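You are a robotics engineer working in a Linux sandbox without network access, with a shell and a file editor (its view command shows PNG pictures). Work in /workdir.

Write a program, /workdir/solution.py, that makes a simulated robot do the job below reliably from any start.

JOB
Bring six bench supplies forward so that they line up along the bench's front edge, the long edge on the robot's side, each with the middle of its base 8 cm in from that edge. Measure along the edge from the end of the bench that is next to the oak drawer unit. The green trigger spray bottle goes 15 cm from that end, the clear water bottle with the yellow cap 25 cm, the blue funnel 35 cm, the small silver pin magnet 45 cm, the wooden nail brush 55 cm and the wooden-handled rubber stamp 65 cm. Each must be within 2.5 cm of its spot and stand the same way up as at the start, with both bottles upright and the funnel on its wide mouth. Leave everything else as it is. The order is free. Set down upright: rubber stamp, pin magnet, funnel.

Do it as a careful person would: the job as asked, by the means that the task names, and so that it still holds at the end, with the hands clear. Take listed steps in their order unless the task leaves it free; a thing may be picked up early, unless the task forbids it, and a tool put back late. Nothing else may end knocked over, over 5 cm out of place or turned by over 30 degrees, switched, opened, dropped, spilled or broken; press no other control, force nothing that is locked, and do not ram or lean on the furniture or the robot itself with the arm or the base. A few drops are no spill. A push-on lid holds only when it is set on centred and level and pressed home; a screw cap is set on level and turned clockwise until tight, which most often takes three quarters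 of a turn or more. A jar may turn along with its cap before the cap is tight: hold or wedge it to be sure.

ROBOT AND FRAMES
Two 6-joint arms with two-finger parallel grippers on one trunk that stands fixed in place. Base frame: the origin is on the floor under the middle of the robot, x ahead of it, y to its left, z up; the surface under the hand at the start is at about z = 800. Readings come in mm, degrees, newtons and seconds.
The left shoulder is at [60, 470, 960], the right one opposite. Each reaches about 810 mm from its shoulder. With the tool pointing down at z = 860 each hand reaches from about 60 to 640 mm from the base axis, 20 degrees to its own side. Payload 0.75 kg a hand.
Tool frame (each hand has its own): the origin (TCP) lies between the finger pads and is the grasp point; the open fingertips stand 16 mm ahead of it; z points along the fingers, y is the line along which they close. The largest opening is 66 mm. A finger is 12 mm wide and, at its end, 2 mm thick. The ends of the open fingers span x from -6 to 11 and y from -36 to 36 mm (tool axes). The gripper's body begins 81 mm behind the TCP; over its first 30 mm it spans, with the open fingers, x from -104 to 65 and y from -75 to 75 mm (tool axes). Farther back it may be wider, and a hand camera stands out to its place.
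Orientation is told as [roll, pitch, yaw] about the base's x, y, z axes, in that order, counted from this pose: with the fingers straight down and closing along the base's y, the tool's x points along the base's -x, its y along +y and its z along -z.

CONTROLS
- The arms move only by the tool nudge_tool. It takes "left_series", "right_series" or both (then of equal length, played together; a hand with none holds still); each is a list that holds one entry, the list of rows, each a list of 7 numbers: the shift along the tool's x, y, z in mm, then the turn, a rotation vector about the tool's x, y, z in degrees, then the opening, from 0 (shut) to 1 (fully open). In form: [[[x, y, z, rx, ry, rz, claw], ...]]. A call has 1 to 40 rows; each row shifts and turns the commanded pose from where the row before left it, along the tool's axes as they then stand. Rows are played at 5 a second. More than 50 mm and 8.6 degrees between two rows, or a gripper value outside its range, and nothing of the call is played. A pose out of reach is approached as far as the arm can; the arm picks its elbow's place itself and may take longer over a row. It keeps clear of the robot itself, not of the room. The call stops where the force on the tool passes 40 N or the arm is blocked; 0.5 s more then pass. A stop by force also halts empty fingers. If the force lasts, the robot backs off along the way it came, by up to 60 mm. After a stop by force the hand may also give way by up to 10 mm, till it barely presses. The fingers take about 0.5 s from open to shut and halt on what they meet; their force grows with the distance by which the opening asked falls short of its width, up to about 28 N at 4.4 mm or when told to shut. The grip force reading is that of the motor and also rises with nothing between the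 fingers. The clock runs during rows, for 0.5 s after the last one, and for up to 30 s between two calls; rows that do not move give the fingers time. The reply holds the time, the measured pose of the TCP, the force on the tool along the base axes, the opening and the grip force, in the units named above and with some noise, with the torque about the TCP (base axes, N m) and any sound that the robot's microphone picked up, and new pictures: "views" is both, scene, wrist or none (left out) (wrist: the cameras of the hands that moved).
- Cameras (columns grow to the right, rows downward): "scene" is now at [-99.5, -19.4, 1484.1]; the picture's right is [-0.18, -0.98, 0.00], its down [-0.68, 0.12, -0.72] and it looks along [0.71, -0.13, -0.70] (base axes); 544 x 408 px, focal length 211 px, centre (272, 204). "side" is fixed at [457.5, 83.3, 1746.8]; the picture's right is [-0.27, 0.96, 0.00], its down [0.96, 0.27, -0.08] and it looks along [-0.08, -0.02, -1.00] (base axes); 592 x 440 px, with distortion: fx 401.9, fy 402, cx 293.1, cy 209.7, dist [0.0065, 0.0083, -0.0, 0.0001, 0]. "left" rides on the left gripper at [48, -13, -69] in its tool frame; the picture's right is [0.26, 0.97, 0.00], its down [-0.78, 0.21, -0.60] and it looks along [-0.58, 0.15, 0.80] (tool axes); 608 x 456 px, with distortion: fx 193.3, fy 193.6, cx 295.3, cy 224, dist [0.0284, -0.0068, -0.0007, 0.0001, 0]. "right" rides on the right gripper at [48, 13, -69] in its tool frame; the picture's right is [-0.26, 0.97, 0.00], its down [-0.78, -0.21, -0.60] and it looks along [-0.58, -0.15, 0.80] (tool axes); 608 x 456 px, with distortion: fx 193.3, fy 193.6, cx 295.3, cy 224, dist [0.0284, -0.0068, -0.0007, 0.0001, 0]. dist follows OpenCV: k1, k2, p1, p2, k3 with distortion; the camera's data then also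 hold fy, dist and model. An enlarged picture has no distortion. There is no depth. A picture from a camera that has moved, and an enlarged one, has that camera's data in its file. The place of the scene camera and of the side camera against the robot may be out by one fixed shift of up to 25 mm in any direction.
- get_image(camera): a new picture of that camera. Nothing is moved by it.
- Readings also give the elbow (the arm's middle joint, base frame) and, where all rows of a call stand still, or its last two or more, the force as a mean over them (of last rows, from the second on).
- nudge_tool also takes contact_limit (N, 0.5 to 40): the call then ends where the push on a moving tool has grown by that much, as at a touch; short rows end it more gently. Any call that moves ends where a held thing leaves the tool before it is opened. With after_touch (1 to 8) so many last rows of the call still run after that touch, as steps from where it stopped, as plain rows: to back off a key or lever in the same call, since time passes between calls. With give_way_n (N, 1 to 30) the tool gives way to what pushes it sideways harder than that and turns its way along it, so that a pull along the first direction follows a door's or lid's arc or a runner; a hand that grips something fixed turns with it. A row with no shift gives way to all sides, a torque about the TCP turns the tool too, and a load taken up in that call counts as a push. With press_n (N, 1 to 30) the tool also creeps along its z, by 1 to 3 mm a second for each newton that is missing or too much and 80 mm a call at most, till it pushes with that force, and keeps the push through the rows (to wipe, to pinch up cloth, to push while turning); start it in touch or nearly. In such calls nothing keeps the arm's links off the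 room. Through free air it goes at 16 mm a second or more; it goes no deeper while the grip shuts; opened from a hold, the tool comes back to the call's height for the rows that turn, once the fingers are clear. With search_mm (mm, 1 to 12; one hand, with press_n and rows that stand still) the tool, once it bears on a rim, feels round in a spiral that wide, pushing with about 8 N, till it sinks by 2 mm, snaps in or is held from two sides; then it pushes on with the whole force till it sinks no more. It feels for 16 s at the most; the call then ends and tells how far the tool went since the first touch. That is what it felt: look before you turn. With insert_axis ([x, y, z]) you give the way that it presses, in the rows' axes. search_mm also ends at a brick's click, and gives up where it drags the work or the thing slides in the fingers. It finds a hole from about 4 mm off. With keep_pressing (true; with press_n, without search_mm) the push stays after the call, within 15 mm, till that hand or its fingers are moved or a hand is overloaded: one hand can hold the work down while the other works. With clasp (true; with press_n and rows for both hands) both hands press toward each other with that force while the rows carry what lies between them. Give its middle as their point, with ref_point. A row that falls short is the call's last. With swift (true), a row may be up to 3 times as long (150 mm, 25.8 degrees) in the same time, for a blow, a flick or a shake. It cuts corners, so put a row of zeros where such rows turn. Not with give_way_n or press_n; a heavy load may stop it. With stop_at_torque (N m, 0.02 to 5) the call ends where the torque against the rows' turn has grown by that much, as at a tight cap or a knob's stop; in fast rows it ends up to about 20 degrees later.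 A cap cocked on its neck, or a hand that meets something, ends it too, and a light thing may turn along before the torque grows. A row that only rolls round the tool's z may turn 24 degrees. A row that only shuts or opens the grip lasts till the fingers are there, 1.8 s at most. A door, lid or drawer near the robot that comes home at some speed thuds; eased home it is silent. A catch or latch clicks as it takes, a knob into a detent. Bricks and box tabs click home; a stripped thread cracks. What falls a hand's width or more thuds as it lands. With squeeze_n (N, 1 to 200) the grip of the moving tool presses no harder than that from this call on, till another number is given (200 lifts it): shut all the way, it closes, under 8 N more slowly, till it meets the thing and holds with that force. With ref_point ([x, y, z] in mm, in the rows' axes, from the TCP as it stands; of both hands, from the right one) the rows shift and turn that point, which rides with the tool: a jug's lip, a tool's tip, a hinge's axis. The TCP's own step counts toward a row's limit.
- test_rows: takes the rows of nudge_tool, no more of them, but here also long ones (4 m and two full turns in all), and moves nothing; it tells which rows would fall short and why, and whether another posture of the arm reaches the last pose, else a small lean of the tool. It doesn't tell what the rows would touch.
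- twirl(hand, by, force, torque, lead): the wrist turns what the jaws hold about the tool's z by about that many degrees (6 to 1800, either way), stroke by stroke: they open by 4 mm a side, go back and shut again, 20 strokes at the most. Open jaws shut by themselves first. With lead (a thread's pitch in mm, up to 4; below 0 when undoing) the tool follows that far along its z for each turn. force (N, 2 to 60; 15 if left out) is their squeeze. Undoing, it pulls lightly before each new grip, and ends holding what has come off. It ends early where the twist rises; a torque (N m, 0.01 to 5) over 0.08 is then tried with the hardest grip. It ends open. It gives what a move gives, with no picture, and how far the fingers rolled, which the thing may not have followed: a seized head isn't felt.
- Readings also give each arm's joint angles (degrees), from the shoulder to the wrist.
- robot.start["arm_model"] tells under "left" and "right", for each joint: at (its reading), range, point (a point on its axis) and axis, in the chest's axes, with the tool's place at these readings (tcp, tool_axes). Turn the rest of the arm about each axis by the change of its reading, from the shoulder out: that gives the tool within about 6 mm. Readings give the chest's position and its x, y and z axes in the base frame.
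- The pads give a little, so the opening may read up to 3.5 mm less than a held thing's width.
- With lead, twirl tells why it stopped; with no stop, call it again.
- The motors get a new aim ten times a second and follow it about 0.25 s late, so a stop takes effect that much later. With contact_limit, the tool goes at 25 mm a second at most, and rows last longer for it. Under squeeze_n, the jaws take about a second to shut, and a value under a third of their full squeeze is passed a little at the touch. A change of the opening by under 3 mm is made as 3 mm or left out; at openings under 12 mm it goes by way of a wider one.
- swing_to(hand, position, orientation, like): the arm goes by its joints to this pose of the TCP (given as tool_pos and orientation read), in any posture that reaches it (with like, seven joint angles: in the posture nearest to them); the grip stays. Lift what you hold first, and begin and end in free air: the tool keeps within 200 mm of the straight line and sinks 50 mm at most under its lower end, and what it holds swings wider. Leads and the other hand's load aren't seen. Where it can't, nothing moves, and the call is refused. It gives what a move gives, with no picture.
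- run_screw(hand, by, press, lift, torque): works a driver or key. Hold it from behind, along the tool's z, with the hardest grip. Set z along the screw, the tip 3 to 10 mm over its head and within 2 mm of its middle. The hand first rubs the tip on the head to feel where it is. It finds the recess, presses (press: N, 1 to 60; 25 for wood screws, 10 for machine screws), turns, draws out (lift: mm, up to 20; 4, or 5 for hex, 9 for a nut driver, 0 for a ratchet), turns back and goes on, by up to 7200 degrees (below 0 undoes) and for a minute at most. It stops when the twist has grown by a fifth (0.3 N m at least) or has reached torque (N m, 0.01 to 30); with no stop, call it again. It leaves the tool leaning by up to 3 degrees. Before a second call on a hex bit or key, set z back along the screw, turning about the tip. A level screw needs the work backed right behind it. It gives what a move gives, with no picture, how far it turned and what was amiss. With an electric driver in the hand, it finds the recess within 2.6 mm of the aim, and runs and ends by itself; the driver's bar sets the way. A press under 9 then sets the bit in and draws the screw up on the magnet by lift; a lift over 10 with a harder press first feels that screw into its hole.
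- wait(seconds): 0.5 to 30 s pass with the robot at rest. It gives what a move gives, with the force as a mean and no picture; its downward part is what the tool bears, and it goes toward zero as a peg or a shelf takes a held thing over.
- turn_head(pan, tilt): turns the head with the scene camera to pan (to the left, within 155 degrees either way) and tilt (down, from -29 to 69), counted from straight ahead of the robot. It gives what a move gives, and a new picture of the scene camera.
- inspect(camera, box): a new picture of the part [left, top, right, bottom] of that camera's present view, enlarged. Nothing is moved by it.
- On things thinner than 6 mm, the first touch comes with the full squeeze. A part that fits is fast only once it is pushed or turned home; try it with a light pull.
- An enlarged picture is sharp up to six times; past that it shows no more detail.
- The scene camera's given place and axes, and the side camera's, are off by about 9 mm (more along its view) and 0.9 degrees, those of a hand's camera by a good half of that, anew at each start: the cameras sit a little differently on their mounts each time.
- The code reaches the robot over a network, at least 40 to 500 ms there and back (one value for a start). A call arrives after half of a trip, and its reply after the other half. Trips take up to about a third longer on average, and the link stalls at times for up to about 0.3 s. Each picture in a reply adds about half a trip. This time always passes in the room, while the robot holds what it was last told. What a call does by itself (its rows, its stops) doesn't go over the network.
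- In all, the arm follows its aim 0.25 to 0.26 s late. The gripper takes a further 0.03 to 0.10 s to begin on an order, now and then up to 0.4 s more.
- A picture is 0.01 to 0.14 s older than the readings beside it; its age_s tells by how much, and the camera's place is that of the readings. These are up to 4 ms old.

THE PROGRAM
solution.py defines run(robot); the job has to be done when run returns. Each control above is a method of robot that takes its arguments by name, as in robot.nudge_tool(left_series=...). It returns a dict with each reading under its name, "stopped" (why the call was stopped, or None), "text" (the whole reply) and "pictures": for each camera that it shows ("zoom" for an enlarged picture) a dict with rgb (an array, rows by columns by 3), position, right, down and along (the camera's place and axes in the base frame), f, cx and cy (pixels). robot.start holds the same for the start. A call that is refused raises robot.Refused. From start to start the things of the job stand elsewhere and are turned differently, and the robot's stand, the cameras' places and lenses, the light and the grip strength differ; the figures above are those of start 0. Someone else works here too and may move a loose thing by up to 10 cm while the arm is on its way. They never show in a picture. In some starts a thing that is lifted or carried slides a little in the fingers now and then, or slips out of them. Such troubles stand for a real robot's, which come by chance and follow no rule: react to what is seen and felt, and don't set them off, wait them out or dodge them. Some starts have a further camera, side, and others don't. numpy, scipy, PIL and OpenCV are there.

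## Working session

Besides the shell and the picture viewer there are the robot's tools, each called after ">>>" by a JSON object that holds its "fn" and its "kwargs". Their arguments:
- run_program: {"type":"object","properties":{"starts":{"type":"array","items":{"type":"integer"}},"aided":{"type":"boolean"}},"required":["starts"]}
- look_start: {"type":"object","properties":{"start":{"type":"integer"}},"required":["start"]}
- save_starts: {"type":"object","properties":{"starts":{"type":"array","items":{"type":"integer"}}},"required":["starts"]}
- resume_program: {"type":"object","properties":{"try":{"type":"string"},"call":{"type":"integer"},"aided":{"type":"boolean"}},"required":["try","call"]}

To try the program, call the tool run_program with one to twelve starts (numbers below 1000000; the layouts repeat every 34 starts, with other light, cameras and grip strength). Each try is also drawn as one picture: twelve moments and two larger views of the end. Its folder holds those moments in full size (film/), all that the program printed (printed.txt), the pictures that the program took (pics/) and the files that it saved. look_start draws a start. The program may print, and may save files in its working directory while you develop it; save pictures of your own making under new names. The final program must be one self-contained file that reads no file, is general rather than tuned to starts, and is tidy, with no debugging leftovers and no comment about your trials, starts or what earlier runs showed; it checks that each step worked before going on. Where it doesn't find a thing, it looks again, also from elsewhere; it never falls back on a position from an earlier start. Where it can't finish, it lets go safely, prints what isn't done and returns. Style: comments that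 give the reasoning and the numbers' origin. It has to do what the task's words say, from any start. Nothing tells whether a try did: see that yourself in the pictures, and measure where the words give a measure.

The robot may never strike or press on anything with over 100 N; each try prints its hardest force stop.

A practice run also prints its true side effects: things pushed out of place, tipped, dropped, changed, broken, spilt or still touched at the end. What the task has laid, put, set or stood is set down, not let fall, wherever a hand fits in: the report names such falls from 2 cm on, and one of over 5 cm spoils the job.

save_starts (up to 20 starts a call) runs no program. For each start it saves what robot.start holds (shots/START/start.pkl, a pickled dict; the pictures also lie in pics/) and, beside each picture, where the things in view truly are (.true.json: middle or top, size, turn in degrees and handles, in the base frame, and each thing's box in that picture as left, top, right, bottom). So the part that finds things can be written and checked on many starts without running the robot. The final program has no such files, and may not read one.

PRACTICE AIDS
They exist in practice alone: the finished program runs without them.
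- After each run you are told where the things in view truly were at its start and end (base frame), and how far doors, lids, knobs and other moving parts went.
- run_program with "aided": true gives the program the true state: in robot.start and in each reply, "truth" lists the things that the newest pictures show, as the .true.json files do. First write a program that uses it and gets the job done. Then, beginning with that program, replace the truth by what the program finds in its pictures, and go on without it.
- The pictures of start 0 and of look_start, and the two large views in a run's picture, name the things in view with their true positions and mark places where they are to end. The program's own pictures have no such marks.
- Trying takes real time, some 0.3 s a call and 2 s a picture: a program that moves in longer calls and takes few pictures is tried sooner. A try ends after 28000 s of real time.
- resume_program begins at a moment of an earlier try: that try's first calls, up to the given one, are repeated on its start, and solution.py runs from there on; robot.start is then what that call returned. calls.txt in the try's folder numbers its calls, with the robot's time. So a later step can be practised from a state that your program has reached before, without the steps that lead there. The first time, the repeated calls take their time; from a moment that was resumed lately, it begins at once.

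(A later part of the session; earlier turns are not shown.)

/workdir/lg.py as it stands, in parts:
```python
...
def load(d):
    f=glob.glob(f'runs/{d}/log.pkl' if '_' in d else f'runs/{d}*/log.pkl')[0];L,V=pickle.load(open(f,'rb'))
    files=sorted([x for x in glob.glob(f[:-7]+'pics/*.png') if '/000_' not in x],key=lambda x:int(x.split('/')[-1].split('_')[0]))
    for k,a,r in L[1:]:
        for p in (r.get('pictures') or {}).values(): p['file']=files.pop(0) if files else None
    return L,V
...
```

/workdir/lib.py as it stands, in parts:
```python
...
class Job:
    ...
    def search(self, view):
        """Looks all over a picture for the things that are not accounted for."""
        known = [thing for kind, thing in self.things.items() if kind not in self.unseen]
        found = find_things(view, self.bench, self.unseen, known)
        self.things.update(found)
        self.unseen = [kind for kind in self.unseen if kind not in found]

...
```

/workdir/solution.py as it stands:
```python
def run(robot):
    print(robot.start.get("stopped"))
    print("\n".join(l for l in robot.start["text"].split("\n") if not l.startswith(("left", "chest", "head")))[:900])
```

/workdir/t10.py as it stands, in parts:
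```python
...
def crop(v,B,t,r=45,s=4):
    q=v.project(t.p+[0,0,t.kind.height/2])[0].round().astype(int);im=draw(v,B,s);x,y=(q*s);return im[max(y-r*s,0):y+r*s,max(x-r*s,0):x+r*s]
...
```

>>> {"fn": "resume_program", "kwargs": {"try": "072_start10216", "call": 220}}

```text
start 10216: the program ran to its end; ended at 438 s after 0 calls; force stops 0; side effects: water bottle/cap is still touched; picture: runs/075_start10216/film.png
truly, at the start (base frame, mm): nail brush middle [458.0, -42.0, 817.0], turned -90.0 degrees; laminate bench middle [810.0, 750.0, 400.0], turned -90.0 degrees; rubber stamp middle [468.0, 169.0, 839.0], turned -90.0 degrees; steel pin magnet middle [619.0, 243.0, 813.0], turned 104.0 degrees; trigger spray bottle middle [566.0, -227.0, 912.0], turned -90.0 degrees; water bottle middle [550.0, -10.0, 906.0], turned -90.0 degrees; funnel middle [650.0, 120.0, 862.0], turned -90.0 degrees; lid middle [550.0, -10.0, 1010.0], turned -90.0 degrees; spray bottle trigger middle [566.0, -196.0, 980.0], turned to -0.0 degrees (shut 0.0, open 20.0)
truly, at the end (base frame, mm): nail brush middle [446.0, -73.0, 817.0], turned -63.0 degrees; laminate bench middle [810.0, 750.0, 400.0], turned -90.0 degrees; rubber stamp middle [355.0, 296.0, 839.0], turned -90.0 degrees; steel pin magnet middle [351.0, 99.0, 813.0], turned 114.0 degrees; trigger spray bottle middle [358.0, -199.0, 912.0], turned -140.0 degrees; water bottle middle [550.0, -11.0, 938.0], turned -90.0 degrees; funnel middle [356.0, -1.0, 862.0], turned -39.0 degrees; lid middle [551.0, -10.0, 1042.0], turned -90.0 degrees; spray bottle trigger middle [382.0, -179.0, 980.0], turned to -0.0 degrees (shut 0.0, open 20.0); measuring jug middle [750.0, -220.0, 872.0],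 turned -90.0 degrees; field-found fluorite middle [798.0, 204.0, 818.0], turned -90.0 degrees; big amethyst cluster middle [612.0, 527.0, 829.0], turned -90.0 degrees; pale amethyst middle [659.0, 509.0, 829.0], turned -90.0 degrees; field-found agate middle [864.0, 206.0, 818.0], turned -90.0 degrees; long dark amethyst middle [655.0, 559.0, 824.0], turned -90.0 degrees; white plastic tray middle [830.0, 250.0, 812.0], turned -90.0 degrees
truly, parts that move: spray bottle trigger turns from 0 (shut) to 20 (open) degrees: -0 at the start, -0 to -0 on the way, -0 at the end
None
time: 437.9
right_tool_pos: [551.9, -9.1, 1038.9]
right_orientation: [-1.0, -49.7, 41.6]
right_wrist_force: [-11.8, -13.2, -14.5]
right_wrist_torque: [0.42, -0.26, 0.07]
right_width: 27.8
right_grip_force: 23.4
right_joint angles: [44.0, 35.4, 0.0, 55.0, -4.5, 40.1, 4.9]
right_elbow: [219.9, -316.1, 1170.1]
right joints allow a turn about the tool's z of: [170.0, -180.0]
```

>>> {"fn": "resume_program", "kwargs": {"try": "072_start10216", "call": 253}}

```text
start 10216: the program ran to its end; ended at 499 s after 0 calls; force stops 0; side effects: water bottle/cap is still touched; picture: runs/076_start10216/film.png
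truly, at the start (base frame, mm): nail brush middle [458.0, -42.0, 817.0], turned -90.0 degrees; laminate bench middle [810.0, 750.0, 400.0], turned -90.0 degrees; rubber stamp middle [468.0, 169.0, 839.0], turned -90.0 degrees; steel pin magnet middle [619.0, 243.0, 813.0], turned 104.0 degrees; trigger spray bottle middle [566.0, -227.0, 912.0], turned -90.0 degrees; water bottle middle [550.0, -10.0, 906.0], turned -90.0 degrees; funnel middle [650.0, 120.0, 862.0], turned -90.0 degrees; lid middle [550.0, -10.0, 1010.0], turned -90.0 degrees; spray bottle trigger middle [566.0, -196.0, 980.0], turned to -0.0 degrees (shut 0.0, open 20.0)
truly, at the end (base frame, mm): nail brush middle [446.0, -73.0, 817.0], turned -63.0 degrees; laminate bench middle [810.0, 750.0, 400.0], turned -90.0 degrees; rubber stamp middle [355.0, 296.0, 839.0], turned -90.0 degrees; steel pin magnet middle [351.0, 99.0, 813.0], turned 114.0 degrees; trigger spray bottle middle [358.0, -199.0, 912.0], turned -140.0 degrees; water bottle middle [453.0, 64.0, 940.0], turned -61.0 degrees; funnel middle [356.0, -1.0, 862.0], turned -39.0 degrees; lid middle [453.0, 63.0, 1043.0], turned -61.0 degrees; spray bottle trigger middle [382.0, -179.0, 980.0], turned to -0.0 degrees (shut 0.0, open 20.0); field-found fluorite middle [798.0, 204.0, 818.0], turned -90.0 degrees; measuring jug middle [750.0, -220.0, 872.0], turned -90.0 degrees
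truly, parts that move: spray bottle trigger turns from 0 (shut) to 20 (open) degrees: -0 at the start, -0 to -0 on the way, -0 at the end
None
time: 498.9
right_tool_pos: [436.7, -442.3, 1178.2]
right_orientation: [-1.6, -58.2, 9.8]
right_wrist_force: [3.9, 0.4, -0.2]
right_wrist_torque: [0.0, 0.07, 0.0]
right_width: 61.9
right_grip_force: 0.2
right_joint angles: [1.2, -28.3, 0.0, 112.3, 9.3, 38.4, -12.0]
right_elbow: [-30.1, -472.1, 1252.1]
```

```bash
cd /workdir && cp solution.py probe_print.py && ls runs/072_start10216 runs/074_start10216 && cat runs/074_start10216/calls.txt | tail -3; python3 - <<'E'
import json,glob
for f in sorted(glob.glob('/workdir/runs/072_start10216/pics/*_left.json')):
    d=json.load(open(f)); print(f[-13:], [round(x) for x in d['position']])
E
```

```text
runs/072_start10216:
calls.txt
film
film.png
pics
printed.txt
solution.py

runs/074_start10216:
calls.txt
film
film.png
printed.txt
solution.py
114 225.1 s nudge_tool
115 227.2 s nudge_tool
116 229.9 s nudge_tool
000_left.json [270, 146, 1119]
005_left.json [347, 442, 1180]
008_left.json [347, 442, 1180]
010_left.json [347, 442, 1180]
032_left.json [332, 234, 1146]
050_left.json [436, 258, 984]
052_left.json [440, 243, 943]
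059_left.json [442, 232, 911]
063_left.json [444, 232, 925]
068_left.json [327, 363, 924]
092_left.json [530, 277, 957]
095_left.json [543, 270, 915]
099_left.json [553, 265, 882]
104_left.json [554, 264, 892]
110_left.json [279, 111, 893]
199_left.json [539, 203, 992]
205_left.json [562, 184, 958]
210_left.json [579, 170, 928]
213_left.json [578, 170, 940]
221_left.json [270, -25, 939]
287_left.json [414, 200, 1084]
289_left.json [420, 168, 1048]
291_left.json [424, 141, 1018]
294_left.json [424, 140, 1053]
299_left.json [320, -25, 1052]
306_left.json [322, -28, 1016]
```

```bash
cd /workdir && grep -E "survey|MOVE|TROUBLE|!!" runs/073_start10216/dev.txt | cut -c1-220; python3 - <<'E'
import json,glob,numpy as np
from PIL import Image, ImageDraw
P='/workdir/runs/072_start10216/pics/'
tiles=[]
for f in sorted(glob.glob(P+'*_zoom.json')):
    d=json.load(open(f)); n=int(f[-13:-10])
    if not 140<n<265: continue
    p=np.array([452,-55,815.])-d['position']; z=p@d['along']; u=d['cx']+d['f']*(p@d['right'])/z; v=d['cy']+d['f']*(p@d['down'])/z
    im=Image.open(f[:-4]+'png'); r=d['f']*130/z
    if r*0.3<u<im.width-r*0.3 and r*0.3<v<im.height-r*0.3:
        t=im.crop((int(u-r),int(v-r),int(u+r),int(v+r))).resize((300,300)); ImageDraw.Draw(t).text((4,4),str(n),fill='yellow'); tiles.append(t)
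W=4; S=Image.new('RGB',(300*W,300*((len(tiles)+W-1)//W)))
for i,t in enumerate(tiles): S.paste(t,(300*(i%W),300*(i//W)))
S.save('/workdir/brush_10216.png'); print(len(tiles))
E
```

```text
survey@23 spray [297 115] water [280 341] funne [380 480] rubbe [198 519] nail  [188 308] pin m [348 593] clutter 321
MOVE@31 t65 rubber stamp left [461.7 169.4 860.  -80.   20. ] -> [344.6 300.4 874.  -80.   20. ] cost 0.4
survey@62 spray [297 115] water [280 341] funne [380 480] rubbe [ 84 648] nail  [188 308] pin m [348 593] clutter 321
MOVE@62 t122 pin magnet left [612.  242.1 828.  -30.   20. ] -> [343.8 103.4 842.  -20.   20. ] cost 0.9
survey@99 spray [297 115] water [280 341] funne [380 480] rubbe [ 84 648] nail  [188 308] pin m [ 80 451] clutter 321
MOVE@99 t192 spray bottle right [ 559.5 -235.6 1008.    80.    50. ] -> [ 342.5 -204.5 1043.    20.    50. ] cost 2.1
survey@141 spray [ 86 144] water [280 341] funne [380 480] rubbe [ 84 648] nail  [188 308] pin m [ 80 451] clutter 339
MOVE@141 t272 funnel left [643.5 129.3 900.  -40.   40. ] -> [343.4   6.4 914.   10.   40. ] cost 5.1
survey@177 spray [ 85 144] water [280 341] funne [ 80 356] rubbe [ 84 648] nail  [183 284] pin m [ 80 451] clutter 345
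MOVE@177 t348 water bottle left [ 543.3   -9.5 1007.   -10.    80. ] -> [ 342.9 -102.5 1042.   -10.    80. ] cost 9.2
survey@215 spray [ 86 144] water [ 82 251] funne [ 80 356] rubbe [ 84 648] nail  [175 280] pin m [ 80 451] clutter 351
MOVE@215 t429 nail brush right [438.5 -70.  825.  130.   50. ] -> [344.2 200.4 940.   50.   50. ] cost 36.0
survey@258 spray [ 86 144] water [ 82 251] funne [ 79 356] rubbe [ 84 648] nail  [ 81 552] pin m [ 80 451] clutter 351
6
```

View /workdir/brush_10216.png

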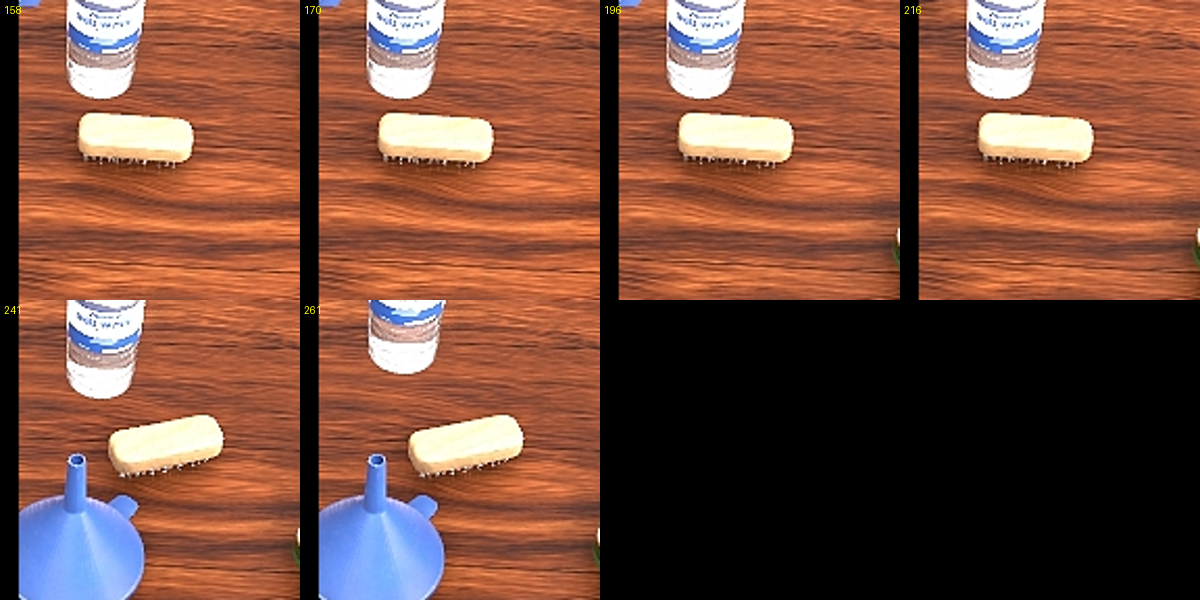

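```bash
cd /workdir && cp solution_071.py solution.py && cat src/p3.py && sed -n '/MOVE@141/,/survey@215/p' runs/073_start10216/dev.txt | cut -c1-230
```

```text
# ------------------------------------------------------------------ planning
# Costs are near 0 for a roomy, easy move, near 1 for a tight one and NEVER for a collision.

NEVER = 100.0
ABOVE_ALL = TOP + 285   # from here the fingertips pass 40 mm over the spray bottle, the tallest thing
BACK_OFF = 80.0         # a grip is approached and left along the fingers, from this far
TILTS, HEADINGS = np.arange(0, 81, 10.0), np.arange(-180, 180, 10.0)
SWINGS = wrap(HEADINGS - HEADINGS[:, None])     # from each heading to each other one

# The hand as boxes (x from, to, half width, z from, to) in the tool's axes.  They share out the
# span that the robot's description gives, as the pictures of the hand show it.
HAND_BOXES = np.array([(-45, 45, 75, -125, -62), (-108, -40, 28, -150, -78), (33, 65, 32, -100, -53),
                       (-40, 40, 45, -230, -125)], float)
FINGER_BOXES = np.array([(-6, 11, 8, -5, 16), (-14, 18, 21, -30, -5), (-27, 28, 40, -62, -30)], float)
FOREARM_RADIUS = 48.0
PLATFORM = (175.0, 905.0)       # the robot's own deck ends at this x and z


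def spot_of(bench, kind):
    return bench.place(np.array([EDGE_IN, kind.along + kind.give, 0.0]))


def boxes_of(opening):
    return np.vstack([HAND_BOXES, FINGER_BOXES + [0, 0, opening / 2, 0, 0]])


def hand_gap(poses, boxes, points):
    """The distance between points and the hand's boxes, for each pose."""
    gap = np.full(len(poses), np.inf)
    if len(points):
        into_tool, origins = flip(axes_of(poses)).astype(np.float32), poses[:, :3, None].astype(np.float32)
        x, y, z = np.moveaxis(into_tool @ points.T.astype(np.float32) - into_tool @ origins, 1, 0)
        for x0, x1, half, z0, z1 in boxes.tolist():
            out = np.maximum(np.maximum(x0 - x, x - x1), 0) ** 2 + np.maximum(abs(y) - half, 0) ** 2
            gap = np.minimum(gap, (out + np.maximum(np.maximum(z0 - z, z - z1), 0) ** 2).min(1))
    return np.sqrt(gap)


def tightness(gap, touch=4.0, roomy=35.0):
    return np.where(gap < touch, NEVER, 3 * ramp(gap, roomy, touch) ** 2)


def strain(arm, poses):
    """The cost of postures that are stretched, near a singularity, or near the bench or the deck."""
    q, stretch = arm.joints(poses, 1)
    # (value, from where it costs, where it is ruled out): the arm is straight at 606 mm, the
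    # joints end at 70, 126 and 175 degrees, and a straight wrist cannot be steered.
    limits = [(stretch, 530, 598), (stretch, 260, 170), (q[:, 1], 60, 68), (abs(q[:, 3]), 35, 150),
              (q[:, 4], 35, 15), (q[:, 4], 100, 120), (abs(q[:, 5]), 90, 160)]
    R = axes_of(poses)
    corners = np.array([(x, side * half, z) for x0, x1, half, z0, z1 in HAND_BOXES
                        for x in (x0, x1) for side in (-1, 1) for z in (z0, z1)])
    x, _, z = np.moveaxis(R @ corners.T + poses[:, :3, None], 1, 0)
    limits += [(z.min(1) - TOP, 30, 8), (np.maximum(x - PLATFORM[0], z - PLATFORM[1]).min(1), 35, 8)]
    shares = np.array([ramp(*limit) for limit in limits])
    return np.where(shares.max(0) < 1, 3 * (shares ** 3).sum(0), NEVER)


def hauling(arm, kind, start, end):
    """The cost of drawing a bottle in from one reach of the wrist to another.

    From far out it is rather swung round at the same reach, and turned inward by the wrist.
    """
    return kind.heavy * 14 * ramp(start, arm.lifts_to - 15, arm.lifts_to + 15) ** 2 * ramp(start - end, 0, 8)


def crowding(arm, poses, opening, points, roomy=35.0):
    """The cost of the hand or the forearm being near points."""
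    gap = hand_gap(poses, boxes_of(opening), points)
    high = points[points[:, 2] > TOP + 90]      # the forearm never comes lower than this
    if len(high):
        joints = chain(arm.shoulder, joints_for(arm.shoulder, poses[:, :3], axes_of(poses))[0])[2]
        along = np.linspace(joints[:, 2], joints[:, 3], 8)
        gap = np.minimum(gap, cKDTree(high).query(along, distance_upper_bound=100)[0].min(0) - FOREARM_RADIUS - 5)
    return tightness(gap, 4, roomy)


def backed_off(poses, distance):
    """Poses drawn back along the fingers, and up if those lie flat."""
    way = -axes_of(poses)[..., 2] + UP * ramp(poses[..., 4:], 30, 70) * 0.4
    return poses + np.concatenate([way * distance, 0 * way[..., :2]], -1)


def on_approach(cost, poses):
    """The worst of a cost on the last stretch to each pose."""
    return np.max([cost(backed_off(poses, distance)) for distance in (0, BACK_OFF / 2, BACK_OFF)], 0)


def all_grips(kind, place):
    """Every pose that has the gripped part of a thing at a place, by tilt and heading."""
    tilt, heading = np.meshgrid(TILTS, HEADINGS, indexing="ij")
    return np.c_[np.tile(place + UP * kind.height, (tilt.size, 1)), heading.ravel(), tilt.ravel()]


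def askew(thing, heading):
    """By how much closing fingers turn a flat thing into line with them."""
    return wrap(2 * (heading - thing.yaw)) / 2 if thing.kind.flat else 0 * heading


def route(arm, start, end, cost, bend):
    """The best of many smooth curves between two poses, as (cost, poses).

    Their two control points scatter by bend, in polar terms; shorter curves are tried first.
    """
    t = np.linspace(0, 1, 28)[:, None]
    chance = np.random.default_rng(0)
    pulls = chance.normal(size=(2, 300, 1, 5)) * bend * np.linspace(0, 1, 300)[:, None, None]
    pulls[..., 2] = abs(pulls[..., 2])
    a, b = polar(arm.shoulder, np.array([start, end]))
    curves = from_polar(arm.shoulder, a + (b - a) * t + 3 * t * (1 - t) * ((1 - t) * pulls[0] + t * pulls[1]))
    detours = np.linalg.norm(np.diff(curves, axis=1), axis=2).sum(1) / 500
    ends = cost(np.array([start, end])).max()
    best = NEVER, curves[0]
    for batch in np.argsort(detours).reshape(-1, 10):
        # A look at a few poses of each curve rules out most of them.
        costs = cost(curves[batch, 4::6].reshape(-1, 5)).reshape(len(batch), -1)
        batch = batch[detours[batch] + costs.max(1).clip(ends) + costs.mean(1) < best[0] - 0.1]
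        if not len(batch):
            continue
        costs = cost(curves[batch].reshape(-1, 5)).reshape(len(batch), -1)
        totals = detours[batch] + costs.max(1) + costs.mean(1)
        if totals.min() < best[0]:
            best = totals.min(), curves[batch[totals.argmin()]]
    return best


def free_route(arm, start, end, opening, points):
    """A way for the empty hand.  It keeps above the bottles where it can: things may be moved."""
    def cost(poses):
        low = ramp(poses[:, 2], ABOVE_ALL + 5, TOP + 150)
        return strain(arm, poses) + crowding(arm, poses, opening, points, 60) + 2 * low
    return route(arm, start, end, cost, np.array([18, 120, 200, 20, 10]))


def carrying_route(arm, start, end, thing, points, clutter):
    """A way for a thing that is gripped at the start, as low over the bench as can be."""
    load = (thin(thing.points, 20) - start[:3]) @ axes_of(start)
    trees = cKDTree(points), cKDTree(clutter)
    nearest, farthest = np.sort(arm.reaches(np.array([start, end])))

    def cost(poses):
        carried = load @ flip(axes_of(poses)) + poses[:, None, :3]
        gap, stray = (tree.query(carried, distance_upper_bound=45)[0].min(1) for tree in trees)
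        return (strain(arm, poses) + hauling(arm, thing.kind, arm.reaches(poses), farthest)
                + crowding(arm, poses, 30, points) + tightness(gap, 6, 45) + tightness(stray, 6, 30).clip(0, 4))

    # A bottle that starts and ends far out keeps its reach on the way.
    held_out = thing.kind.heavy and nearest > arm.lifts_to - 10
    bend = np.array([25, 0 if held_out else 180, 0, 35, 0])
    best = NEVER, None
    for height, risk in ((thing.kind.clearance, 0), (115, 14), (265, 22)):      # over nothing, small things, all
        if best[0] > risk:
            rise = np.linspace(10, height, 8)[:, None] * np.eye(5)[2]
            total, way = route(arm, start + rise[-1], end + rise[-1], cost, bend)
            total += risk + cost(np.vstack([start + rise, end + rise])).max() / 2
            best = (total, way) if total < min(best[0], NEVER / 2) else best
    return best


class Site:
    """The costs of having a thing in the fingers at one place, by arm, tilt and heading."""

    def __init__(self, arms, thing, clutter, as_it_stands, failed=()):
        self.arms, self.thing, self.poses = arms, thing, all_grips(thing.kind, thing.p)
        own = 0.5 * ((self.poses[:, 4] - 25) / 40) ** 2       # a little tilt shows the camera more
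        if as_it_stands:
            # The grip has some five times the torque that it takes to turn a bottle on the bench.
            off = abs(askew(thing, self.poses[:, 3]))
            own += np.where(off > 26, NEVER, 1.5 * (off / 26) ** 2)
            own += tightness(hand_gap(self.poses, HAND_BOXES, thing.points), 3, 15)
        for grip in failed:     # what has not worked from one side is tried from another
            own += 2 * np.exp(-((self.poses - grip) ** 2).sum(1) / 25 ** 2)
        self.base = np.array([own + on_approach(lambda poses: strain(arm, poses), self.poses) for arm in arms])
        self.base += self.near(clutter).clip(0, 3)
        self.known = {}

    def near(self, points):
        cost = np.zeros_like(self.base)
        close = points[np.linalg.norm(points[:, :2] - self.thing.p[:2], axis=1) < 330]
        for arm, row, possible in zip(self.arms, cost, self.base < NEVER):
            if possible.any() and len(close):
                row[possible] = on_approach(lambda poses: crowding(arm, poses, self.thing.kind.opening, close),
                                            self.poses[possible])
        return cost

    def among(self, others):
        """The costs as [arm, tilt, heading], and the cost of the thing itself standing here."""
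        for other in others:
            if other not in self.known:
                self.known[other] = self.near(other.points), gap_between(self.thing.points, other.points)
        hand = self.base + sum(self.known[other][0] for other in others)
        gap = min([np.inf] + [self.known[other][1] for other in others])
        return hand.reshape(len(self.arms), len(TILTS), -1), float(tightness(gap, 8, 16))


def pairings(arms, kind, take, start, put, end):
    """The costs of a move between two places as [arm, tilt, first heading, last heading].

    A thing has to keep its tilt to stay upright, so only the heading changes on the way.
    """
    costs = take[..., None] + put[..., None, :] + (SWINGS / 120) ** 2
    for arm, row in zip(arms, costs if kind.heavy else ()):
        a, b = (arm.reaches(all_grips(kind, place)).reshape(len(TILTS), -1) for place in (start, end))
        row += hauling(arm, kind, a[..., None], b[..., None, :])
    return costs


Move = collections.namedtuple("Move", "cost arm thing place grip way_in way_over")


class Planner:
    """Chooses the next move, with the moves after it in mind."""

    DETOUR = 9.0        # the cost of setting a thing down on the way and gripping it anew

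    def __init__(self, arms, bench, things, unfinished, clutter, failures):
        self.arms, self.bench, self.things, self.clutter = arms, bench, things, clutter
        self.unfinished = frozenset(unfinished)
        # Till its grip is chosen, a thing is taken to end with its long side across the row.
        self.ends = {thing: Body(spot_of(bench, thing.kind), bench.R, kind=thing.kind) for thing in unfinished}
        self.sites = {thing: (Site(arms, thing, clutter, True, failures[thing.kind]), Site(arms, end, clutter, False))
                      for thing, end in self.ends.items()}
        self.totals = {frozenset(): 0.0}

    def others(self, thing, left):
        """The other things as they stand when only some are left to be moved."""
        return [other if other in left else self.ends.get(other, other) for other in self.things if other is not thing]

    def step(self, thing, left):
        """The cost of moving this thing next and then the rest of those left, in their best order."""
        (take, _), (put, spot) = (site.among(self.others(thing, left)) for site in self.sites[thing])
        own = min((take.min(2) + put.min(2)).min() + spot, take.min() + self.DETOUR)
        rest = left - {thing}
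        if rest not in self.totals:
            self.totals[rest] = min(self.step(other, rest) for other in rest)
        return own + self.totals[rest]

    def next_move(self):
        moves = []
        for thing in sorted(self.unfinished, key=lambda thing: self.step(thing, self.unfinished)):
            later = self.totals[self.unfinished - {thing}]
            if all(self.step(thing, self.unfinished) + 1 < total for total, _ in moves):
                move = self.move_to(thing, self.sites[thing][1])
                moves += [(move.cost + later, move)] if move else []
        # Rather than force a tight move, a thing is set aside; it costs a move more.
        for thing in sorted(self.unfinished, key=lambda thing: self.step(thing, self.unfinished)):
            later = self.totals[self.unfinished - {thing}] + self.DETOUR
            if all(later + 1 < total for total, _ in moves):
                move = self.move_aside(thing)
                moves += [(move.cost + later, move)] if move else []
        return min(moves, key=lambda entry: entry[0])[1] if moves else None

    def move_to(self, thing, site):
        """The best way to bring a thing to a site, or None."""
        others = self.others(thing, self.unfinished)
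        points, neighbours = cloud(others), cloud(others + self.others(thing, frozenset()))
        take, put = self.sites[thing][0].among(others)[0], site.among(others)[0]
        # The room that the thing has at the site, now and in the end, for each turn that it may get.
        tree, standing = cKDTree(points), cKDTree(neighbours)
        turned = thing.kind.skin @ flip(about(2, HEADINGS)) + site.thing.p
        room = (tightness(tree.query(turned, distance_upper_bound=50)[0].min(1), 8, 16)
                + tightness(standing.query(turned, distance_upper_bound=50)[0].min(1), 8, 45).clip(0, 4) / 2)
        room = np.max([np.roll(room, steps) for steps in range(-2, 3)], 0)      # it may turn by 20 degrees more
        yaws = (thing.yaw + askew(thing, HEADINGS))[:, None] + SWINGS
        costs = (pairings(self.arms, thing.kind, take, thing.p, put, site.thing.p)
                 + room[np.round((yaws + 180) / 10).astype(int) % len(HEADINGS)])
        best = None
        choices = costs.reshape(-1, len(HEADINGS) ** 2)
        for choice in np.argsort(choices.min(1))[:4]:
            cost = choices[choice].min()
            if cost >= (best.cost - 1.5 if best else NEVER):
                break
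            arm, tilt = self.arms[choice // len(TILTS)], TILTS[choice % len(TILTS)]
            first, last = divmod(choices[choice].argmin(), len(HEADINGS))
            lift = UP * thing.kind.height
            grip = np.r_[thing.p + lift, HEADINGS[first], tilt]
            release = np.r_[site.thing.p + lift, HEADINGS[first] + SWINGS[first, last], tilt]
            over, way_over = carrying_route(arm, grip, release, thing, points, self.clutter)
            if over < NEVER and (best is None or cost + over < best.cost):
                before = backed_off(grip, BACK_OFF)
                into, way_in = free_route(arm, arm.rest, before, thing.kind.opening, cloud(self.things))
                if into < NEVER:
                    best = Move(cost + over, arm, thing, site.thing.p, grip, way_in, way_over)
        return best

    def move_aside(self, thing):
        """A move to a free place that blocks no spot and from which the thing's own is in reach."""
        others = self.others(thing, self.unfinished)
        taken = np.vstack([cloud(others + self.others(thing, frozenset())), self.clutter])[:, :2]
        places = self.bench.place(np.array([(x, y, 0.0) for x in range(80, 400, 35) for y in range(100, 800, 35)]))
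        room = cKDTree(taken).query(places[:, :2])[0] - np.linalg.norm(thing.kind.skin[:, :2], axis=1).max()
        places = places[(room > 15) & (np.linalg.norm(places - thing.p, axis=1) > 60)]
        take, goal = self.sites[thing][0].among(others)[0], self.ends[thing].p
        put = self.sites[thing][1].base.reshape(take.shape)
        costs = []
        for place in places:
            here = np.array([strain(arm, all_grips(thing.kind, place)) for arm in self.arms]).reshape(take.shape)
            costs.append(pairings(self.arms, thing.kind, take, thing.p, here, place).min()
                         + pairings(self.arms, thing.kind, here, place, put, goal).min()
                         + (np.linalg.norm(place - thing.p) + np.linalg.norm(place - goal)) / 500)
        moves = [self.move_to(thing, Site(self.arms, Body(places[k], thing.R, kind=thing.kind), self.clutter, False))
                 for k in np.argsort(costs)[:5] if costs[k] < NEVER]
        return min(filter(None, moves), key=lambda move: move.cost, default=None)
MOVE@141 t272 funnel left [643.5 129.3 900.  -40.   40. ] -> [343.4   6.4 914.   10.   40. ] cost 5.1
  look@149 l d [ 0.4 -0.5 -1. ] [-0.2 -0.1 -0.1] agree 0.6 0.7 0.9 - - - - target d[-0.2 -0. ] cr0.87 
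     settle 3.0: 3.2 -> 2.5 in 1
  look@152 l d [ 0.3 -0.4  0.3] [-0.  -0.1  0.1] agree 0.7 0.6 0.9 - - - - target d[-0.3 -0.3] cr0.87 
     settle 1.5: 3.1 -> 0.5 in 1
  look@155 l d [ 0.2 -0.4  0.6] [ 0.  -0.1  0.1] agree 0.8 0.5 0.8 - - - - target d[-0.2 -0.4] cr0.78 
  gripped w 16.1 miss [ 0.  -1.4  1.8]
     settle 4.0: 4.5 -> 0.9 in 1
  look@159 l d [ 0.1 -0.4  0.5] [-0. -0. -0.] agree 0.7 0.5 - - - -  held d[ 0.6 -0.1 -0.5] lean0.9 z12.0 w16.1 true None
     settle 3.0: 5.4 -> 2.3 in 2
  look@166 l d [ 1.3 -0.6  2.2] [-0.1  0.   0.4] agree 0.9 0.7 0.2 0.8 0.9 -  held d[-2.   1.1  1.1] lean0.9 z14.2 w16.1 true None
  down@168 z 0.4 calls 2
survey@177 spray [ 85 144] water [280 341] funne [ 80 356] rubbe [ 84 648] nail  [183 284] pin m [ 80 451] clutter 345
MOVE@177 t348 water bottle left [ 543.3   -9.5 1007.   -10.    80. ] -> [ 342.9 -102.5 1042.   -10.    80. ] cost 9.2
  look@185 l d [0.4 0.4 1.6] [ 0.  -0.2  0.1] agree - 0.4 - - - - - target d[-0.1 -0.3] cr0.43 
     settle 3.0: 3.5 -> 2.5 in 1
  look@188 l d [-0.3  0.3  0.1] [-0.1 -0.  -0. ] agree - 0.9 - - - - - target d[ 0.  -0.1] cr0.87 
     settle 1.5: 2.3 -> 0.9 in 1
  look@191 l d [ 0.1  0.  -0.1] [-0.  -0.1  0.1] agree - 0.8 - - - - - target d[-0.1 -0.2] cr0.75 
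  gripped w 28.1 miss [ 0.5 -0.4  1.9]
  look@194 l d [ 0.  -0.1  0.5] [-0.1 -0.1  0. ] agree - - - - - -  held d[0.1 0.  0. ] lean0.4 z31.8 w28.1 true None
  look@198 l d [0.8 0.5 0.8] [-0.3  0.3 -0. ] agree 0.7 - - - 0.3 -  held d[ 0.  0. -0.] lean0.8 z35.7 w27.8 true None
     settle 2.0: 2.3 -> 1.0 in 3
  down@204 z 1.6 calls 3
survey@215 spray [ 86 144] water [ 82 251] funne [ 80 356] rubbe [ 84 648] nail  [175 280] pin m [ 80 451] clutter 351
```

```bash
cd /workdir && cat src/p0.py
```

```text
"""Line up six bench supplies along the front edge of the bench.

The head camera maps the bench: outlines of simple solid models are fitted to enlarged
pictures.  The same fit, in a hand's own camera, tells where that hand truly is, which the
joint readings give only to some degrees.  A planner chooses the order, the hand and the lean of
each grip.  Every step is checked, and after every move the bench is mapped anew.

Units are mm, degrees and N.  Rotation vectors inside fits are in radians.
"""
import collections
import contextlib
import itertools

import cv2
import numpy as np
from scipy.linalg import block_diag
from scipy.spatial import ConvexHull, cKDTree
from scipy.spatial.transform import Rotation

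TOP = 800.0                     # the bench top; the map takes it as exact
UP = np.array([0.0, 0.0, 1.0])
EDGE_IN = 80.0                  # from the task: every base this far in from the front edge


class Trouble(Exception):
    """A step did not work; the hand has to let go, withdraw and look again."""


class Stopped(Trouble):
    """The robot has cut a move short."""


# ------------------------------------------------------------------ rotations

def about(axis, degrees):
    """Rotation matrices about the x, y or z axis (0, 1, 2), for an angle or an array of them."""
    a = np.radians(np.asarray(degrees, float))
    i, j = (axis + 1) % 3, (axis + 2) % 3
    R = np.zeros(a.shape + (3, 3))
    R[..., axis, axis] = 1
    R[..., i, i] = R[..., j, j] = np.cos(a)
    R[..., j, i], R[..., i, j] = np.sin(a), -np.sin(a)
    return R


def turn(vector):
    return Rotation.from_rotvec(vector).as_matrix()


def vector_of(R):
    return Rotation.from_matrix(R).as_rotvec()


def flip(R):
    return np.swapaxes(R, -1, -2)


def wrap(degrees):
    return (degrees + 180) % 360 - 180


def ramp(x, zero, one):
    return np.clip((x - zero) / (one - zero), 0, 1)


def spread(mm, degrees):
    """Covariance of a pose from the deviations of its place and of its turn, per axis."""
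    return np.diag(np.r_[np.ones(3) * mm, np.radians(np.ones(3) * degrees)] ** 2) + 1e-12 * np.eye(6)


# ------------------------------------------------------------------ the things
# Each thing is a list of (colour, points) whose convex hulls make up its solid, with the origin
# in the middle of its base.  The sizes were measured on enlarged pictures of the things.

def rings(*levels, n=24, power=2.0):
    """Level rings (z, radius[, radius along y[, middle's x]]); a higher power squares them."""
    t = np.arange(n) * 2 * np.pi / n
    k = (abs(np.cos(t)) ** power + abs(np.sin(t)) ** power) ** (-1 / power)
    points = []
    for z, rx, *more in levels:
        ry, x = (more + [0])[:2] if more else (rx, 0)
        points.append(np.c_[x + rx * k * np.cos(t), ry * k * np.sin(t), np.full(n, z)])
    return np.vstack(points)


def slab(*corners):
    """A solid that is symmetric in y, from its corners (x, half width, z)."""
    return np.array([(x, side * w, z) for x, w, z in corners for side in (-1, 1)], float)


def thin(points, cell):
    return points[np.unique(np.round(points / cell), axis=0, return_index=True)[1]]


def skin(parts, cell=10.0):
    """Points about a cell apart on the surface of a solid, for judging clearances."""
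    points = []
    for _, corners in parts:
        for triangle in corners[ConvexHull(corners).simplices]:
            n = int(np.ptp(triangle, axis=0).max() / (cell / 2)) + 1
            mix = np.array([(i, j, n - i - j) for i in range(n + 1) for j in range(n + 1 - i)]) / n
            points.append(mix @ triangle)
    return thin(np.vstack(points), cell)


class Kind:
    """What is known of one of the six things, and how it is gripped.

    parts: the solid; the first part is searched for by its colour, a part with none only hides.
    along: its spot, from the end of the bench.   give: how far beyond that it is aimed.
    period: the turn after which it looks the same.
    height, width: of the gripped place, on its axis.   flat: gripped on the faces across its y.
    least: the credit that a find needs, between what the thing and what look-alikes earn.
    """

    def __init__(self, name, along, period, height, width, parts, give=0, flat=False, heavy=False, least=0.5):
        self.name, self.along, self.give, self.period = name, along, give, period
        self.height, self.width, self.parts = height, width, parts
        self.flat, self.heavy, self.least = flat, heavy, least
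        self.skin = skin(parts)
        self.opening = min(width + 30, 62)      # 12 to 15 mm of play for each finger
        self.squeeze = 28 if heavy else 20      # a full bottle needs the whole grip force
        # A thing may slip.  A light one then has to fall as little as the arm's sag of up to 8 mm
        # allows; a bottle has to get clear of the fingers, or they would drag it over by its top.
        self.clearance = 35.0 if heavy else 14.0


# The spots are the task's, except that the funnel (115 mm across) and the water bottle (64 mm)
# would stand only 10 mm apart there: they and their neighbours give way by up to 6 of the 25 mm
# allowed.  The spray bottle is held by its head, well behind the trigger, and the magnet so high
# that the fingertips stay above its wider base.
KINDS = [
    Kind("spray bottle", along=150, give=-5, period=360, height=208, width=25, flat=True, heavy=True, parts=[
        ("green", np.vstack([rings((0, 38, 24), (10, 40, 26), (80, 40, 26), n=32, power=2.5),
                             rings((100, 33, 23), (137, 14, 13))])),
        ("green", rings((137, 13), (163, 13), n=16)),
        ("orange", rings((163, 16.5), (181, 16.5))),
        ("orange", rings((181, 11), (196, 11), n=16)),
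        ("white", slab((-45, 11, 204), (-45, 9, 226), (-12, 12, 195), (15, 12, 193), (24, 9, 224), (32, 12, 211))),
        ("white", slab((15, 12, 193), (32, 12, 211), (39, 11, 188), (33, 11, 184))),
        ("orange", slab((-59, 7.5, 208), (-59, 7.5, 223), (-45, 7.5, 208), (-45, 7.5, 223))),
        ("orange", slab((-47, 7, 178), (-40, 7, 178), (-44, 7, 201), (-35, 7, 201))),
        ("orange", slab((-47, 7, 178), (-40, 7, 178), (-44, 7, 157), (-40, 7, 157)))]),
    Kind("water bottle", along=250, give=-3, period=0, height=207, width=32, heavy=True, parts=[
        ("yellow", rings((198, 15.8), (215, 15.8), (217, 14))),
        ("clear", rings((0, 28), (14, 31.5), (128, 32.5), (158, 24), (198, 11))),
        (None, rings((196, 16.5), (198, 16.5)))]),
    Kind("funnel", along=350, give=6, period=360, height=100, width=15, parts=[
        ("blue", rings((0, 57.2), (5, 57.2), (71.5, 8.7), n=36)),
        ("blue", rings((71.5, 8.7), (125, 5.9), n=16)),
        ("blue", rings((0, 16, 10, 61.5), (2, 16, 10, 61.5), n=12))]),
    Kind("rubber stamp", along=650, period=180, height=60, width=32, parts=[
        ("wood", rings((37.5, 7.8), (52.6, 14.1), (61.2, 16.2), (69.4, 14.2), (75, 9.5), (78, 3))),
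        ("wood", rings((15, 7.8), (37.5, 7.8), n=16)),
        ("wood", rings((5, 31, 15.5), (15, 31, 15.5), n=48, power=14)),
        (None, rings((0, 29, 14), (5, 29, 14), n=16, power=14))]),
    Kind("nail brush", along=550, period=180, height=25, width=36, flat=True, least=0.74, parts=[
        ("wood", rings((16.3, 47.2, 18), (31.4, 47.2, 18), (34, 46, 15.7), n=48, power=6)),
        (None, rings((0, 41, 13), (16.3, 41, 13), n=16, power=6))]),
    Kind("pin magnet", along=450, give=3, period=0, height=28, width=15, least=0.6, parts=[
        ("steel", rings((3, 10.8), (4.5, 10.8), (8.5, 4.2))),
        ("steel", rings((22.5, 6.5), (24, 7.5), (26, 7.5))),
        (None, rings((0, 10), (3, 10))),        # its upright sides mirror the bench
        (None, rings((8.5, 4), (22.5, 4), n=12))]),
]

# The bench top, from its near corner by the drawer unit: x runs inward, y along the front edge.
# It comes in squares along those two edges, so that a camera above it sees some of them whole.
SQUARE = np.array([(x, y, 0.0) for x in (0, 160) for y in (0, 160)])
FRONT_SQUARES = [("top", SQUARE + (0, y, 0)) for y in range(160, 960, 160)]
END_SQUARES = [("top", SQUARE + (x, 0, 0)) for x in range(160, 640, 160)]
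BENCH = [("top", SQUARE)] + FRONT_SQUARES + END_SQUARES
PLATE = 36.0            # its thickness

# One finger in the tool's axes, y counted from its pad: the wedge at its end, whose straight edges
# were measured in the hand's camera, and the bulk behind it, which only hides things.
FINGER = [
    ("finger", np.array([(7.2, 0, 16), (-2.7, 0, 16), (27.4, 6.6, -55), (-27, 6.6, -55),
                         (17, 20.9, -31.9), (-12, 20.9, -31.9)])),
    (None, np.array([(x, y, z) for y, z in ((19, -27), (33, -31), (40, -45), (32, -62), (5, -62))
                     for x in (-22, 3 - 0.45 * z)]))]


class Body:
    """A solid, a camera or a hand at a pose in the map."""

    def __init__(self, p, R, parts=(), kind=None):
        self.p, self.R, self.kind = np.array(p, float), np.array(R, float), kind
        self.parts = kind.parts if kind else parts

    def copy(self):
        return Body(self.p, self.R, self.parts, self.kind)

    def place(self, points):
        return points @ self.R.T + self.p

    def carry(self, rider):
        """A body that is given in this one's axes, in the map's."""
        return Body(self.place(rider.p), self.R @ rider.R, rider.parts, rider.kind)

    def own_axes(self, other):
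        """A body of the map, in this one's axes."""
        return Body((other.p - self.p) @ self.R, self.R.T @ other.R, other.parts, other.kind)

    def offset_from(self, other):
        return np.r_[self.p - other.p, vector_of(self.R @ other.R.T)]

    @property
    def yaw(self):
        return np.degrees(np.arctan2(self.R[1, 0] - self.R[0, 1], self.R[0, 0] + self.R[1, 1]))

    @property
    def lean(self):
        return np.degrees(np.arccos(np.clip(self.R[2, 2], -1, 1)))

    @property
    def points(self):
        return self.place(self.kind.skin)


ORIGIN = Body(np.zeros(3), np.eye(3))


def fingers(opening):
    return [Body([0, side * opening / 2, 0], np.diag([1, side, 1]), FINGER) for side in (1, -1)]
```

```bash
cd /workdir && cat > knocks.py <<'E'
import glob,re,sys,numpy as np
names=['spray','water','funne','rubbe','nail ','pin m']
tot=0;n=0
for f in sorted(glob.glob('runs/*/dev.txt')):
    if len(sys.argv)>1 and not re.match(sys.argv[1],f.split('/')[1]): continue
    prev=None;move=None;n+=1
    for l in open(f):
        if l.startswith('MOVE'): move=l.strip();tot+=1;tr=''
        if 'TROUBLE' in l: tr=l.strip()[:70]
        if l.startswith('survey'):
            cur={k:np.array(list(map(int,m.groups()))) for k in names if (m:=re.search(k+r' \[\s*(-?\d+)\s+(-?\d+)\]',l))}
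            if prev and move:
                for k in names:
                    if k in prev and k not in move and (k not in cur or np.linalg.norm(cur[k]-prev[k])>3):
                        print(f.split('/')[1],k,prev[k],cur.get(k),'|',' '.join(move.split()[2:5]),move.split()[-1],tr)
            prev=cur
print(n,'tries',tot,'moves')
E
python3 knocks.py; ls; ls runs | cut -c1-3 | uniq -c | tr '\n' ' '
```

```text
027_start4093 pin m [260 508] [163 519] | rubber stamp left 2.2 
073_start10216 nail  [188 308] [183 284] | funnel left [643.5 5.1 
073_start10216 nail  [183 284] [175 280] | water bottle left 9.2 
83 tries 642 moves
brush_10216.png
build.py
ch1.py
ch10.py
ch11.py
ch12.py
ch13.py
ch14.py
ch2.py
ch3.py
ch4.py
ch5.py
ch6.py
ch7.py
ch8.py
ch9.py
dv.py
e1.py
e2.py
ed.py
ev.sh
harness.py
kin.py
knocks.py
lg.py
lib.py
meas.py
mkexp.py
mos.py
mount.txt
mv.py
mvs.sh
o1.txt
o2.txt
o3.txt
o41a.txt
o41b.txt
o440.txt
o470.txt
o505.txt
o520.txt
par.json
pics
probe.py
probe2.py
probe_print.py
runs
shots
shp.py
sm.sh
solution.py
solution_030.py
solution_037.py
solution_071.py
src
src_012
src_019
src_025
src_028
src_029
src_030
src_037
src_071
st.sh
start0
t1.py
t10.py
t11.py
t12.py
t13.py
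t14.py
t15.py
t16.py
t17.py
t18.py
t19.py
t2.py
t20.py
t21.py
t22.py
t23.py
t24.py
t25.py
t26.py
t27.py
t28.py
t29.py
t3.py
t30.py
t31.py
t32.py
t33.py
t34.py
t35.py
t36.py
t37.py
t38.py
t39.py
t4.py
t40.py
t41.py
t42.py
t43.py
t5.py
t50.py
t51.py
t6.py
t7.py
t8.py
t9.py
tbl.py
v
vis0.py
vis1.py
      1 003       1 004       6 005       1 006       1 007       1 008       4 009       6 010       8 011       8 012       1 013       1 014       1 015       1 016       1 017       6 018       7 019       1 020       5 021       4 022       4 023       1 024       7 025       9 026       8 027      12 028       9 029      12 030      12 031      12 032       4 033       6 034      12 035      10 036      12 037       1 038       1 039       1 040       1 041       1 042       1 043       1 044       1 045       1 046       1 047       1 048       1 049       1 050       1 051       1 052       1 053       1 054       1 055       1 056       1 057       1 058       1 059       1 060       1 061       1 062       1 063       1 065       1 066       1 067       1 068       1 069       1 070      12 071      11 072       2 073       1 074       1 075       1 076 
```

```bash
cd /workdir && md5sum solution.py; grep -l "Planner" *.py; ls shots | wc -l; nproc; free -g | head -2
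```

```text
15e0841beff70672fd0c6e41989b4aef  solution.py
ch11.py
lib.py
solution.py
solution_030.py
solution_037.py
solution_071.py
t39.py
t6.py
41
2
               total        used        free      shared  buff/cache   available
Mem:               3           0           3           0           0           3
```

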